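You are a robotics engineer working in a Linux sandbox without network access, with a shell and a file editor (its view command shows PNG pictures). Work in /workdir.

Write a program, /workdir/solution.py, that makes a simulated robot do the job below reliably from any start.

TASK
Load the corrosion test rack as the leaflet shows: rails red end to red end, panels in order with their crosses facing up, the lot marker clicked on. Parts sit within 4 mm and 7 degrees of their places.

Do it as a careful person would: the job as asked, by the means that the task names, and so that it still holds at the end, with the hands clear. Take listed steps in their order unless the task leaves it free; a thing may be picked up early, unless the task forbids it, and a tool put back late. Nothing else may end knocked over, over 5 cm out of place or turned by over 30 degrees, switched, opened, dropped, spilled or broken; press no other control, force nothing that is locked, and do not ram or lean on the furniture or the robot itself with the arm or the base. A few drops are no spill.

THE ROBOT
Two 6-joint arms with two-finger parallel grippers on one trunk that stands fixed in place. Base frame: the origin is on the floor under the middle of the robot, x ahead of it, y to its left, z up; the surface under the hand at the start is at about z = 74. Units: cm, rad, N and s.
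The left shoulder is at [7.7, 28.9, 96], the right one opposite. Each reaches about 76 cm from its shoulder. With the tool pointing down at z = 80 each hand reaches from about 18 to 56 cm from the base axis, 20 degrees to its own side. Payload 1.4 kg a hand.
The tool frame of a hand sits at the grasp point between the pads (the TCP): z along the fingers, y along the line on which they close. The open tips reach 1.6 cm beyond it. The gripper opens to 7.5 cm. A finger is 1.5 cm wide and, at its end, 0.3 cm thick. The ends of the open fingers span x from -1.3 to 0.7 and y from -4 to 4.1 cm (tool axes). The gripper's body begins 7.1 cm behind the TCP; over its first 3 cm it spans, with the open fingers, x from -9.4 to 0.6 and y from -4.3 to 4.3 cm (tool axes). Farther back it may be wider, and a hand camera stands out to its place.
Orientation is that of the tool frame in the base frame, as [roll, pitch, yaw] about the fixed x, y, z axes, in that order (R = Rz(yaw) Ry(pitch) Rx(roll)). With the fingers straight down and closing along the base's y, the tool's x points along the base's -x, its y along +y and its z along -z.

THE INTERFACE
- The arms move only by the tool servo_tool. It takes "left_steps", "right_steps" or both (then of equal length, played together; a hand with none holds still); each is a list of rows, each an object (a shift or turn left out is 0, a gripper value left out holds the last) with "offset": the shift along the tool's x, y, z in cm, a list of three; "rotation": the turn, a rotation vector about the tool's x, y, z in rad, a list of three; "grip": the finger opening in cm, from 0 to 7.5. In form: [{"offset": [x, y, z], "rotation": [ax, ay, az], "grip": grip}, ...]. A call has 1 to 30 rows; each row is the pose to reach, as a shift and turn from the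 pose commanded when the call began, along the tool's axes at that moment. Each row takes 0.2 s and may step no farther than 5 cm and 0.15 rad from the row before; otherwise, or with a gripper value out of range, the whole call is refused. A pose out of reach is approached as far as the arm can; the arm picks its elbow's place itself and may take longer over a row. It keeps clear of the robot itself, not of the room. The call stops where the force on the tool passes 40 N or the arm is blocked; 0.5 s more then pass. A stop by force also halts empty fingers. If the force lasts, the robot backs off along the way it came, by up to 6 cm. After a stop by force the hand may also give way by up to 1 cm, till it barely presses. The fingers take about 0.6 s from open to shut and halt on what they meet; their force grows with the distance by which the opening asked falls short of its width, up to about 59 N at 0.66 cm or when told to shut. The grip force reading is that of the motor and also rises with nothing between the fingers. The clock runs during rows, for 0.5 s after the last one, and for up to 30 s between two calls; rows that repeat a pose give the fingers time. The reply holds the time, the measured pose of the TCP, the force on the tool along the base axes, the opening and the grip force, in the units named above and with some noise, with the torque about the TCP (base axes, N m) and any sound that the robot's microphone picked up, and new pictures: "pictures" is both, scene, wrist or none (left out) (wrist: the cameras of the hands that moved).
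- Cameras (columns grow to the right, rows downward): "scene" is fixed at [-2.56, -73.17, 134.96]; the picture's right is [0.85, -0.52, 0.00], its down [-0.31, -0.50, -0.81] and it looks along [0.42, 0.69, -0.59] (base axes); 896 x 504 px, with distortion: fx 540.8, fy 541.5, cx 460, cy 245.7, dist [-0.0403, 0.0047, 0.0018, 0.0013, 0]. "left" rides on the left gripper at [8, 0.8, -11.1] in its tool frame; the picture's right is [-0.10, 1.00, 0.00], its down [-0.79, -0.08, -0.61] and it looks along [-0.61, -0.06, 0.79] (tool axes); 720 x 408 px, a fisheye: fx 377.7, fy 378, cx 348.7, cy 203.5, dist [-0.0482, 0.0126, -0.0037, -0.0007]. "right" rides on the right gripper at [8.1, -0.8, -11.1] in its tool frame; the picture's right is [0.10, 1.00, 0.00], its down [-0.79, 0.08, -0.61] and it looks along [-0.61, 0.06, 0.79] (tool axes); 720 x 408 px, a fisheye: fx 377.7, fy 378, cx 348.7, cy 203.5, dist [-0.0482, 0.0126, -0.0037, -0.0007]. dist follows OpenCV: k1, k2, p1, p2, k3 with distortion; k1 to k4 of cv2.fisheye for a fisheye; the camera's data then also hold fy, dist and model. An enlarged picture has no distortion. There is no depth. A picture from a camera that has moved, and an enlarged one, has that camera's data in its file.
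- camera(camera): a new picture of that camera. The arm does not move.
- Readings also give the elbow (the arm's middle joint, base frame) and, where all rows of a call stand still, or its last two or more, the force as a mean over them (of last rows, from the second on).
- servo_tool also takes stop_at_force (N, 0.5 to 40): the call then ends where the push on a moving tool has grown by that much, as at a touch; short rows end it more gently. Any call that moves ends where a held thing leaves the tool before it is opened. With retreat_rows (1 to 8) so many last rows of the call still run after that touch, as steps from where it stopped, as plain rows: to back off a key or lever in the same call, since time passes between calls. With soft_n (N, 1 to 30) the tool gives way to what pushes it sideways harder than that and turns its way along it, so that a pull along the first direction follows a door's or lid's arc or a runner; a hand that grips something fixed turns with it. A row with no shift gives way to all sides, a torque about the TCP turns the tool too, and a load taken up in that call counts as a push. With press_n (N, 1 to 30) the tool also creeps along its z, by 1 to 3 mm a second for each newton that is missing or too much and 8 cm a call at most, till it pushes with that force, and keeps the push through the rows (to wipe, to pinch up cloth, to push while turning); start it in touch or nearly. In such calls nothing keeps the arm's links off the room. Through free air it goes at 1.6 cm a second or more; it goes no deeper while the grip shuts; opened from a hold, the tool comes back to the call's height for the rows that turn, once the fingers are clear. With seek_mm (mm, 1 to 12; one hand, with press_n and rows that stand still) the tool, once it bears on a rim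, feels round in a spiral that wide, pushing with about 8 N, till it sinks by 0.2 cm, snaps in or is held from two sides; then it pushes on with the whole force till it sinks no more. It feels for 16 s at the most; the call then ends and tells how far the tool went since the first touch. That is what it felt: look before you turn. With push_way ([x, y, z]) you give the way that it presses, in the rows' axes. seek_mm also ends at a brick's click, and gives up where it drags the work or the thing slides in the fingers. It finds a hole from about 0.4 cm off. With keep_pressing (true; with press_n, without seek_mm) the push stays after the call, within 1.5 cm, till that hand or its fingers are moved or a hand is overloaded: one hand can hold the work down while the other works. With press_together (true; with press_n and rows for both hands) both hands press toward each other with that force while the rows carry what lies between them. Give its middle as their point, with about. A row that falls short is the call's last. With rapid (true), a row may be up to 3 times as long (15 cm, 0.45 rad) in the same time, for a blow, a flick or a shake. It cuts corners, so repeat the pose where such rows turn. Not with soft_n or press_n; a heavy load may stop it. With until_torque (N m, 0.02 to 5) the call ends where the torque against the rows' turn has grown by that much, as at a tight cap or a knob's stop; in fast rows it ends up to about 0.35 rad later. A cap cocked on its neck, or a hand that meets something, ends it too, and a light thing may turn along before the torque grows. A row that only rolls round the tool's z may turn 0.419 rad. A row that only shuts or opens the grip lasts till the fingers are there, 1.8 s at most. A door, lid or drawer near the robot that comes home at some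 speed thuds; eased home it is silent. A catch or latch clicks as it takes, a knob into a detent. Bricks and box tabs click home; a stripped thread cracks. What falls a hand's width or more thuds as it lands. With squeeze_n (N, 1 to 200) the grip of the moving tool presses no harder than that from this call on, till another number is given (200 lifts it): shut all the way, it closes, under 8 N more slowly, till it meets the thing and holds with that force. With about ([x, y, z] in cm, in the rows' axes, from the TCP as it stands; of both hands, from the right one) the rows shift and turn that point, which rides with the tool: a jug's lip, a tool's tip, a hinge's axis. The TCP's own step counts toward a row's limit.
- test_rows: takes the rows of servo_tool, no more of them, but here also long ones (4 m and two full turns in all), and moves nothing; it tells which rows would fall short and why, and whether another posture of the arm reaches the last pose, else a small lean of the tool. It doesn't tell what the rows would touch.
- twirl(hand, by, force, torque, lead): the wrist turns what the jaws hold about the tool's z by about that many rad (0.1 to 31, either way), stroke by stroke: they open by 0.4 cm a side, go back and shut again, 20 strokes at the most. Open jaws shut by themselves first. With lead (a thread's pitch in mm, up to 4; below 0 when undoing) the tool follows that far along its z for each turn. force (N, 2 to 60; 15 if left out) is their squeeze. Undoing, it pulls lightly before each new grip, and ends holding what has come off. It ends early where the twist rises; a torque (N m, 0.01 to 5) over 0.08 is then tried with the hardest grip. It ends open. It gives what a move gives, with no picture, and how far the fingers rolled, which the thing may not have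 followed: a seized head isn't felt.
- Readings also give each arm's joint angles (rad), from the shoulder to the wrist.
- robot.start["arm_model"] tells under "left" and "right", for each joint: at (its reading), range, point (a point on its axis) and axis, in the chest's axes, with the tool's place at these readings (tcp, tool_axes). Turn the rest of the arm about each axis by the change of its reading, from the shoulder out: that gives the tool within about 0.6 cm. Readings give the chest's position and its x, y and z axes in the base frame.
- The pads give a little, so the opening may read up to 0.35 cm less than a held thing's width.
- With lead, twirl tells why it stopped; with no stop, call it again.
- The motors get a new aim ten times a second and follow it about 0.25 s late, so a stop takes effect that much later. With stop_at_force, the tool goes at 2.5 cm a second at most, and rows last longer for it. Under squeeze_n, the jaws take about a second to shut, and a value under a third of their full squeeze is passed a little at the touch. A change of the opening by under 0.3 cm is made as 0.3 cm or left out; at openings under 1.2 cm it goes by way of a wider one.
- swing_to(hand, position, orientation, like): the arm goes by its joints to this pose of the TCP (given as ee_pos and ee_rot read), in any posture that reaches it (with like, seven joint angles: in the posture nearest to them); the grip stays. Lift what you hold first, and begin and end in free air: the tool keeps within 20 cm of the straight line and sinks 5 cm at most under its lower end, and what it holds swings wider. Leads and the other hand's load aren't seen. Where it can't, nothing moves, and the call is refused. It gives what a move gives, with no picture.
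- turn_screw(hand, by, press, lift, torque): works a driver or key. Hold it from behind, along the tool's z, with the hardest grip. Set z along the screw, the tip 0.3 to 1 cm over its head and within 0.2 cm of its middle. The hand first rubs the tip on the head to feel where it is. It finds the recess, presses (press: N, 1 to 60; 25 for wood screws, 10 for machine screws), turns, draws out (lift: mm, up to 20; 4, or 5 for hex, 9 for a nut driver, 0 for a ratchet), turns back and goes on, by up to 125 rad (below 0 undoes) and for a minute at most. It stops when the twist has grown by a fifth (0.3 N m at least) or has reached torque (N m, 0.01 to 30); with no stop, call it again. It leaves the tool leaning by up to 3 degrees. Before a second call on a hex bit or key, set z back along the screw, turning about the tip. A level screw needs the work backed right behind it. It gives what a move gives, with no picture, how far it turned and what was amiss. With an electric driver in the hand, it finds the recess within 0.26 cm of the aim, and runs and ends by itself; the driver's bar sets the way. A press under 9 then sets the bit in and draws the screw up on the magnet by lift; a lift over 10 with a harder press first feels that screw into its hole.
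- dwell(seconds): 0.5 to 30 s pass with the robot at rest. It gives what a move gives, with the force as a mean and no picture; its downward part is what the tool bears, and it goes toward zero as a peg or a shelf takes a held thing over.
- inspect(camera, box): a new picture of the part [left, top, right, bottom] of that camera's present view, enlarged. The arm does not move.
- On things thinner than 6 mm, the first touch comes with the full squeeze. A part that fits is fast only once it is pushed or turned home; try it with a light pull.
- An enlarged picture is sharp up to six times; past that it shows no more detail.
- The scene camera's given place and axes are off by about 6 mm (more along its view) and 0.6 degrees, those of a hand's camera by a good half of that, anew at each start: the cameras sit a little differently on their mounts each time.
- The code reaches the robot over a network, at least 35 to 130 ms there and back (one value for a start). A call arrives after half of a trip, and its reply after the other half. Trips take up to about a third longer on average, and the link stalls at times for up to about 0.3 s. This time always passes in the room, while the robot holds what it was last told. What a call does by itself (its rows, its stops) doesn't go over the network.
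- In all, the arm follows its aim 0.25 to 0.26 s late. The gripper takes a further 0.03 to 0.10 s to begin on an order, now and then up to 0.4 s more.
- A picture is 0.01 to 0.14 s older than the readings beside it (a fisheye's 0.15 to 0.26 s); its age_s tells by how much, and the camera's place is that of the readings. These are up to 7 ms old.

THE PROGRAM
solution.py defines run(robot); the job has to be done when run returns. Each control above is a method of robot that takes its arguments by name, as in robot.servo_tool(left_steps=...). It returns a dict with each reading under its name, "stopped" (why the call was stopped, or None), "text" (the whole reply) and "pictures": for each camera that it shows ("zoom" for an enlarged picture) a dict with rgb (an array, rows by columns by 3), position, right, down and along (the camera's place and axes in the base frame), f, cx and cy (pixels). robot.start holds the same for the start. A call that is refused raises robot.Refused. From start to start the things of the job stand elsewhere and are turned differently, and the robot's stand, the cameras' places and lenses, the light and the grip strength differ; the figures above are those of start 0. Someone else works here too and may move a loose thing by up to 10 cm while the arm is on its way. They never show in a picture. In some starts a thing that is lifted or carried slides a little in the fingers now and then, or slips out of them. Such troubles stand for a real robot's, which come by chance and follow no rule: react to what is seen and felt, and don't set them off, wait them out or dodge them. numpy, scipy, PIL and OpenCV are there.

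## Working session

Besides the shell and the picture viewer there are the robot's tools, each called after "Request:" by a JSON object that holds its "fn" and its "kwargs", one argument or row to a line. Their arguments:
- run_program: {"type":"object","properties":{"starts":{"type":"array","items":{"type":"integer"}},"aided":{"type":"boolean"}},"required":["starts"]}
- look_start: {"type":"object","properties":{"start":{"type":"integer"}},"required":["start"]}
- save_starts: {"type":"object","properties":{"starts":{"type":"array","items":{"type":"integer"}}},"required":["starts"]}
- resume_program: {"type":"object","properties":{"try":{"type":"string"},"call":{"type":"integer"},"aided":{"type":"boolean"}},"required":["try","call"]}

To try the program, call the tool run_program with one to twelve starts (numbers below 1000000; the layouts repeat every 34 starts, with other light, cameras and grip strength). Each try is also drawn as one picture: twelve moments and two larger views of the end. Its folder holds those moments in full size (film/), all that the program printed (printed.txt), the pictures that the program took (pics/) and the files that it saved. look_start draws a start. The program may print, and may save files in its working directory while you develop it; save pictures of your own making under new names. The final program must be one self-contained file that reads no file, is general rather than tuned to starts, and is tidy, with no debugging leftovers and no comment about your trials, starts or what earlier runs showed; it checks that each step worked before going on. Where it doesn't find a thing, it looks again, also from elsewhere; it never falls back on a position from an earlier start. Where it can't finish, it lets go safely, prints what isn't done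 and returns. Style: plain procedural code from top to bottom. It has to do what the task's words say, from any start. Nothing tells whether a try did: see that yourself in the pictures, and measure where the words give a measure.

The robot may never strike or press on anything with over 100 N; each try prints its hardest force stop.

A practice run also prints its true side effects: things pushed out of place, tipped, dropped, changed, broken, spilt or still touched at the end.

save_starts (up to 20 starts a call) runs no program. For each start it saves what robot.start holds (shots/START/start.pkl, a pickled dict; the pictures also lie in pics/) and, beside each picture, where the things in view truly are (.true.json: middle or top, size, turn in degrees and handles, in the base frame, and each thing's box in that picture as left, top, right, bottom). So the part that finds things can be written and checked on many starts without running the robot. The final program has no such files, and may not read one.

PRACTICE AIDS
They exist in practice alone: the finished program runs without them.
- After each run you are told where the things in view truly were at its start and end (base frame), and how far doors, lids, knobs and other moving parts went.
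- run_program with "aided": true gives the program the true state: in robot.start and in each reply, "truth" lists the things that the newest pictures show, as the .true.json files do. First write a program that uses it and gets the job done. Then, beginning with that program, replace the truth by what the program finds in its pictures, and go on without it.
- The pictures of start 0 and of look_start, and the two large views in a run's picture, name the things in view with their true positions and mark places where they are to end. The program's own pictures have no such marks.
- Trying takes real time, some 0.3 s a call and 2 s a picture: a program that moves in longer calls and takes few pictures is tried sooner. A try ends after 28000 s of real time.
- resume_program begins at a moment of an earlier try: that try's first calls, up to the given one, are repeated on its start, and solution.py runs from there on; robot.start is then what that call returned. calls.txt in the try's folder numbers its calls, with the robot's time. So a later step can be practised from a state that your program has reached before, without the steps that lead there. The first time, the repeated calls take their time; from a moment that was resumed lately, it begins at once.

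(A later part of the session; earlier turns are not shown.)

View /workdir/my/ma.png

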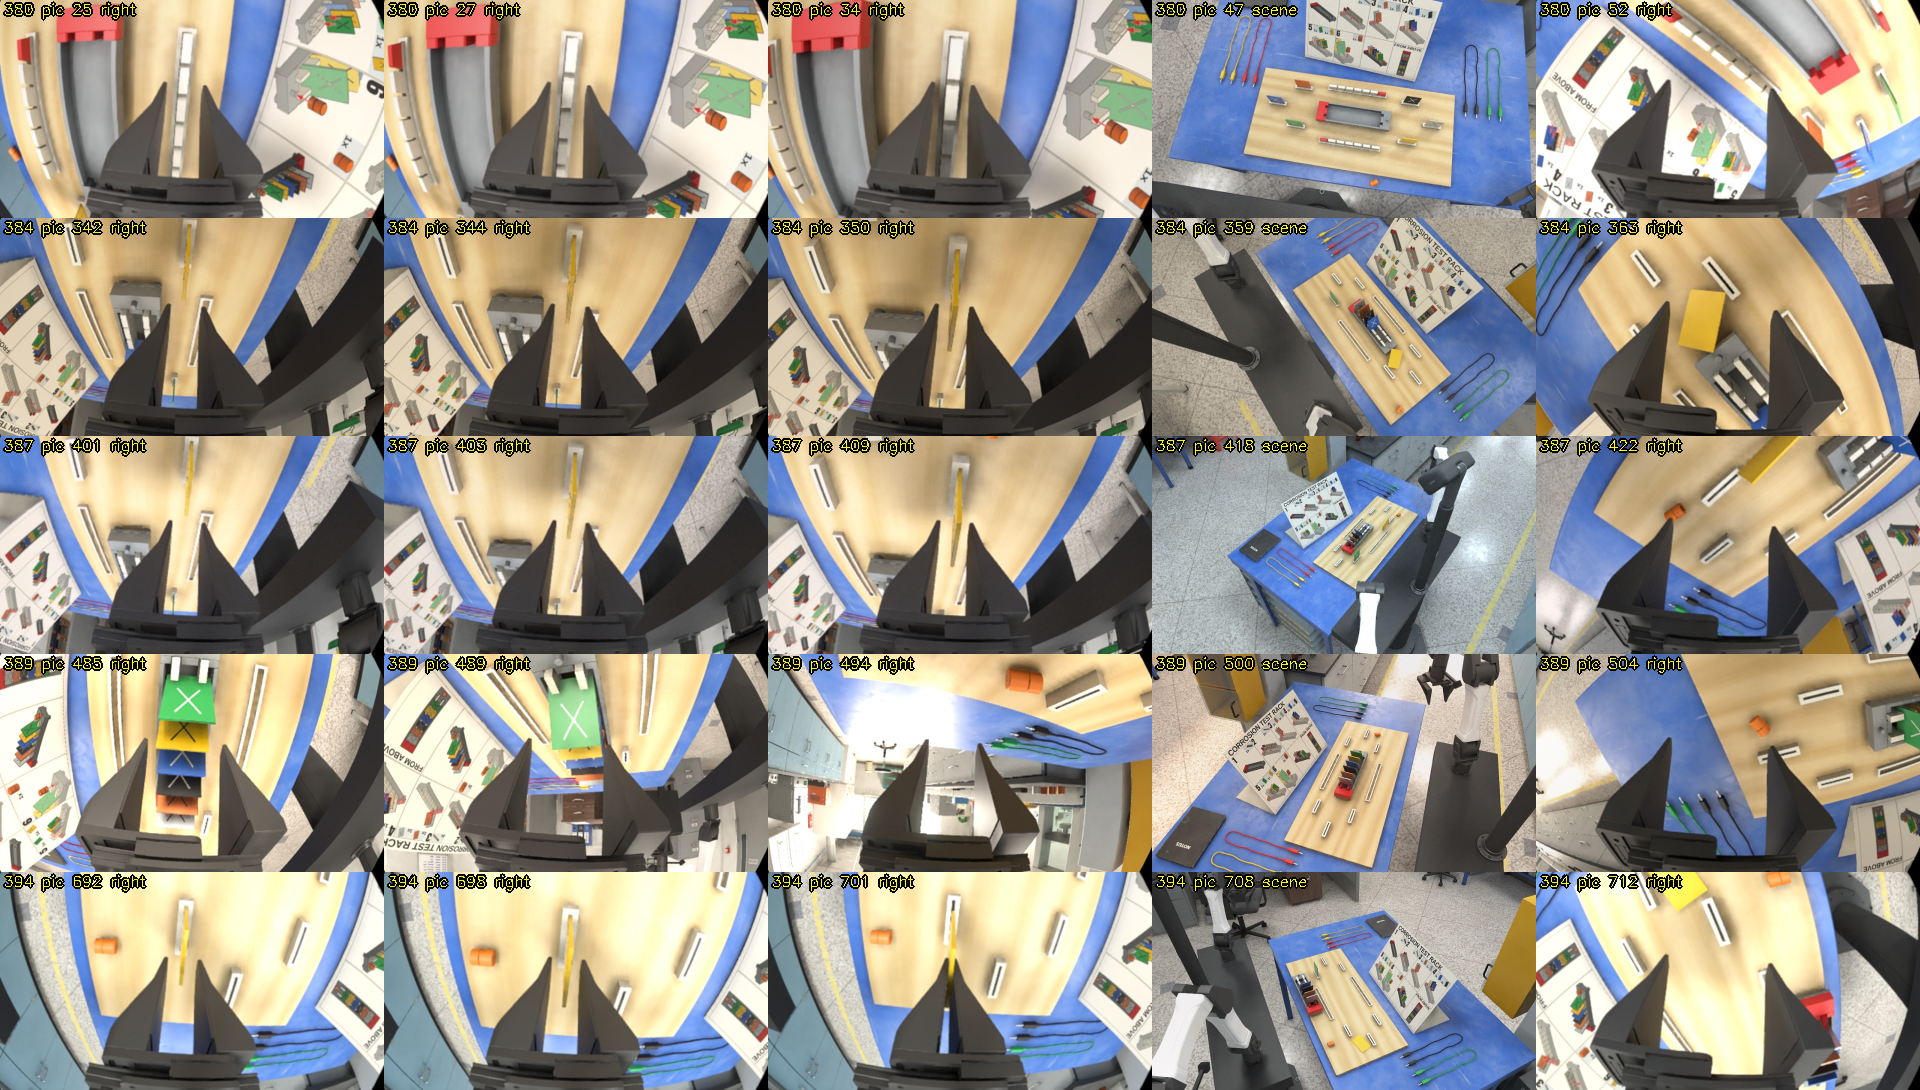

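View /workdir/my/mb.png

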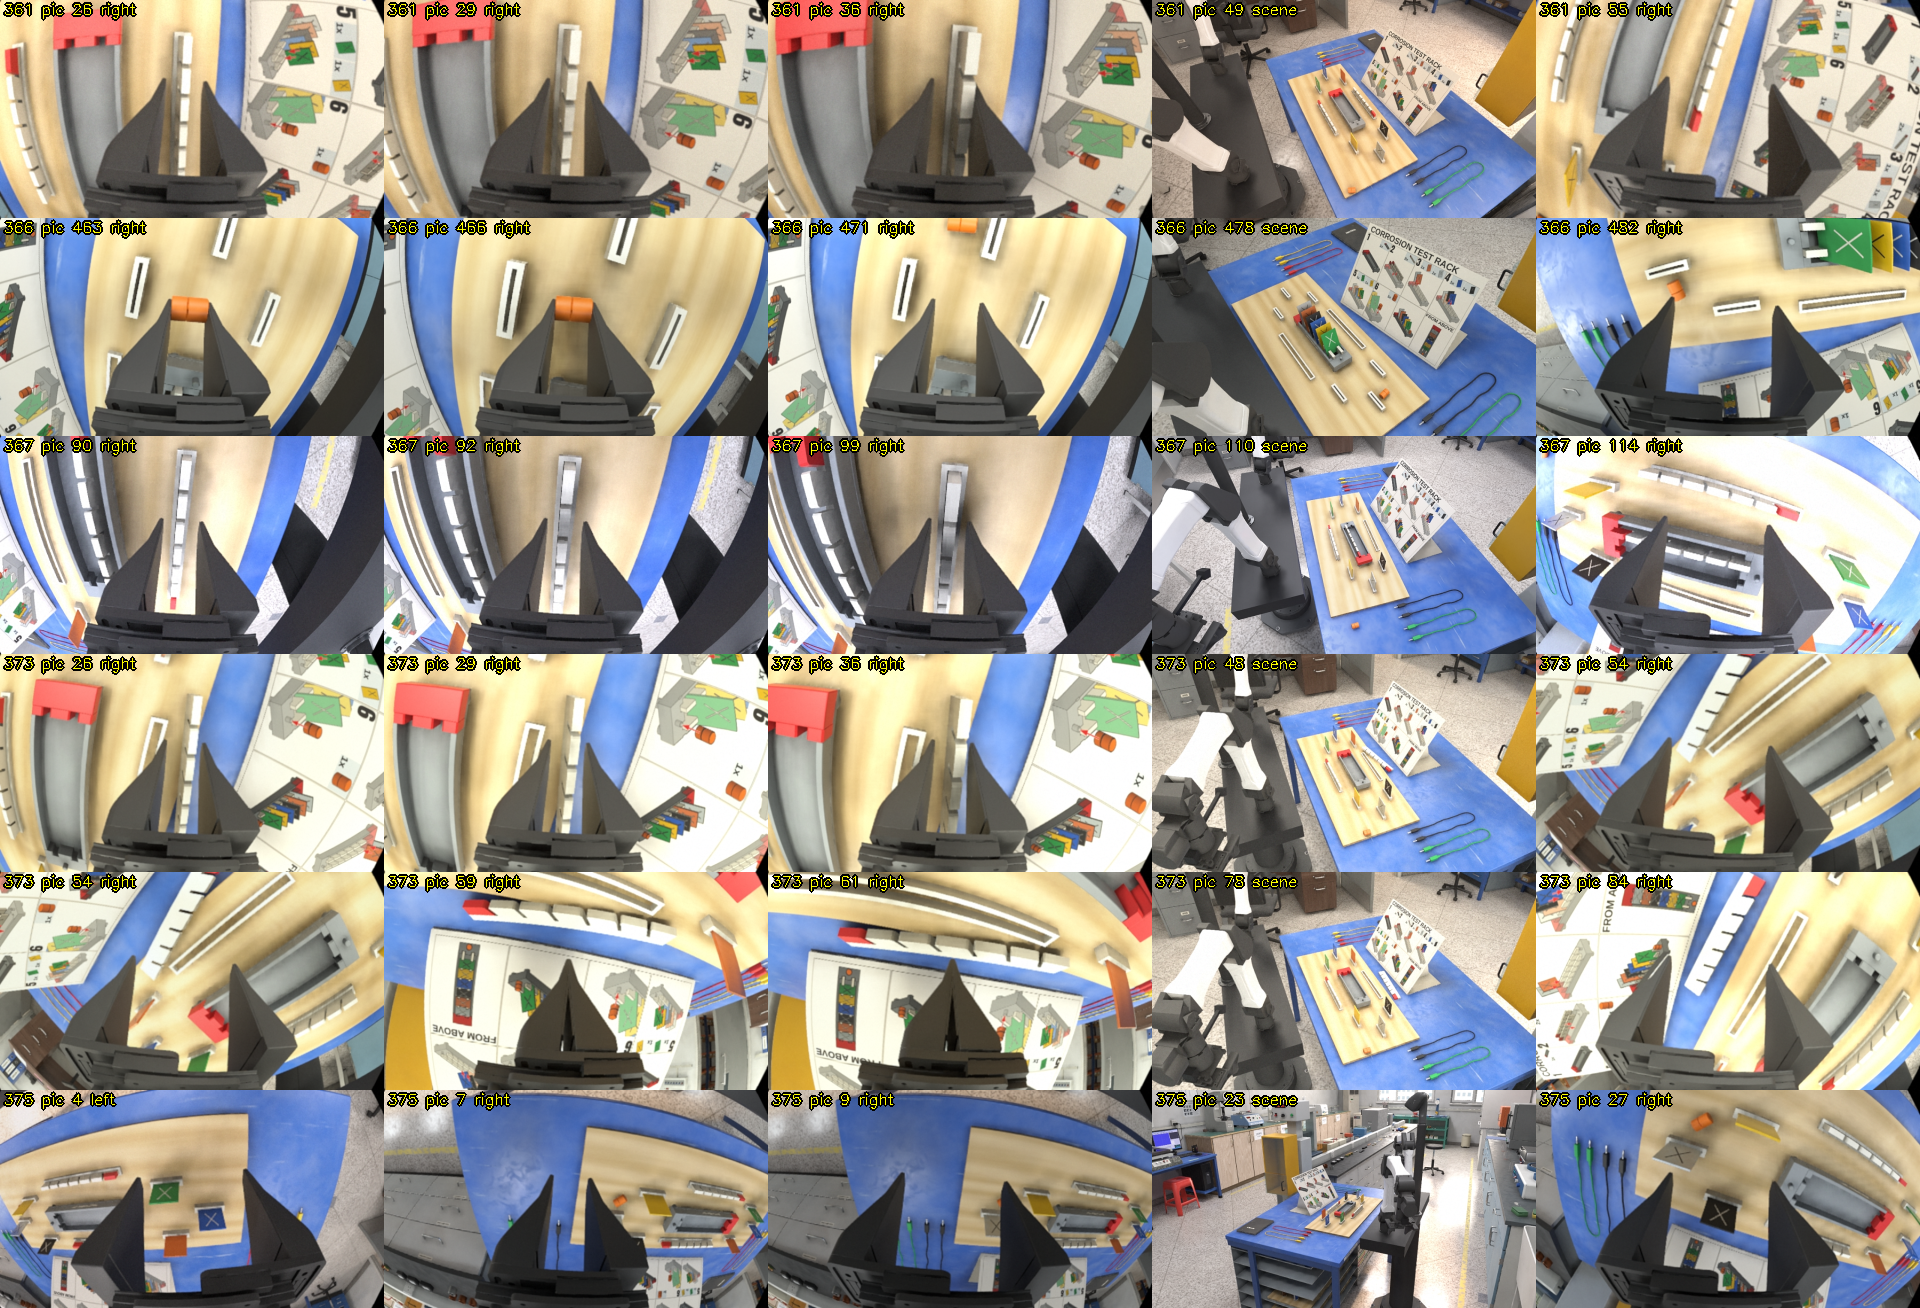

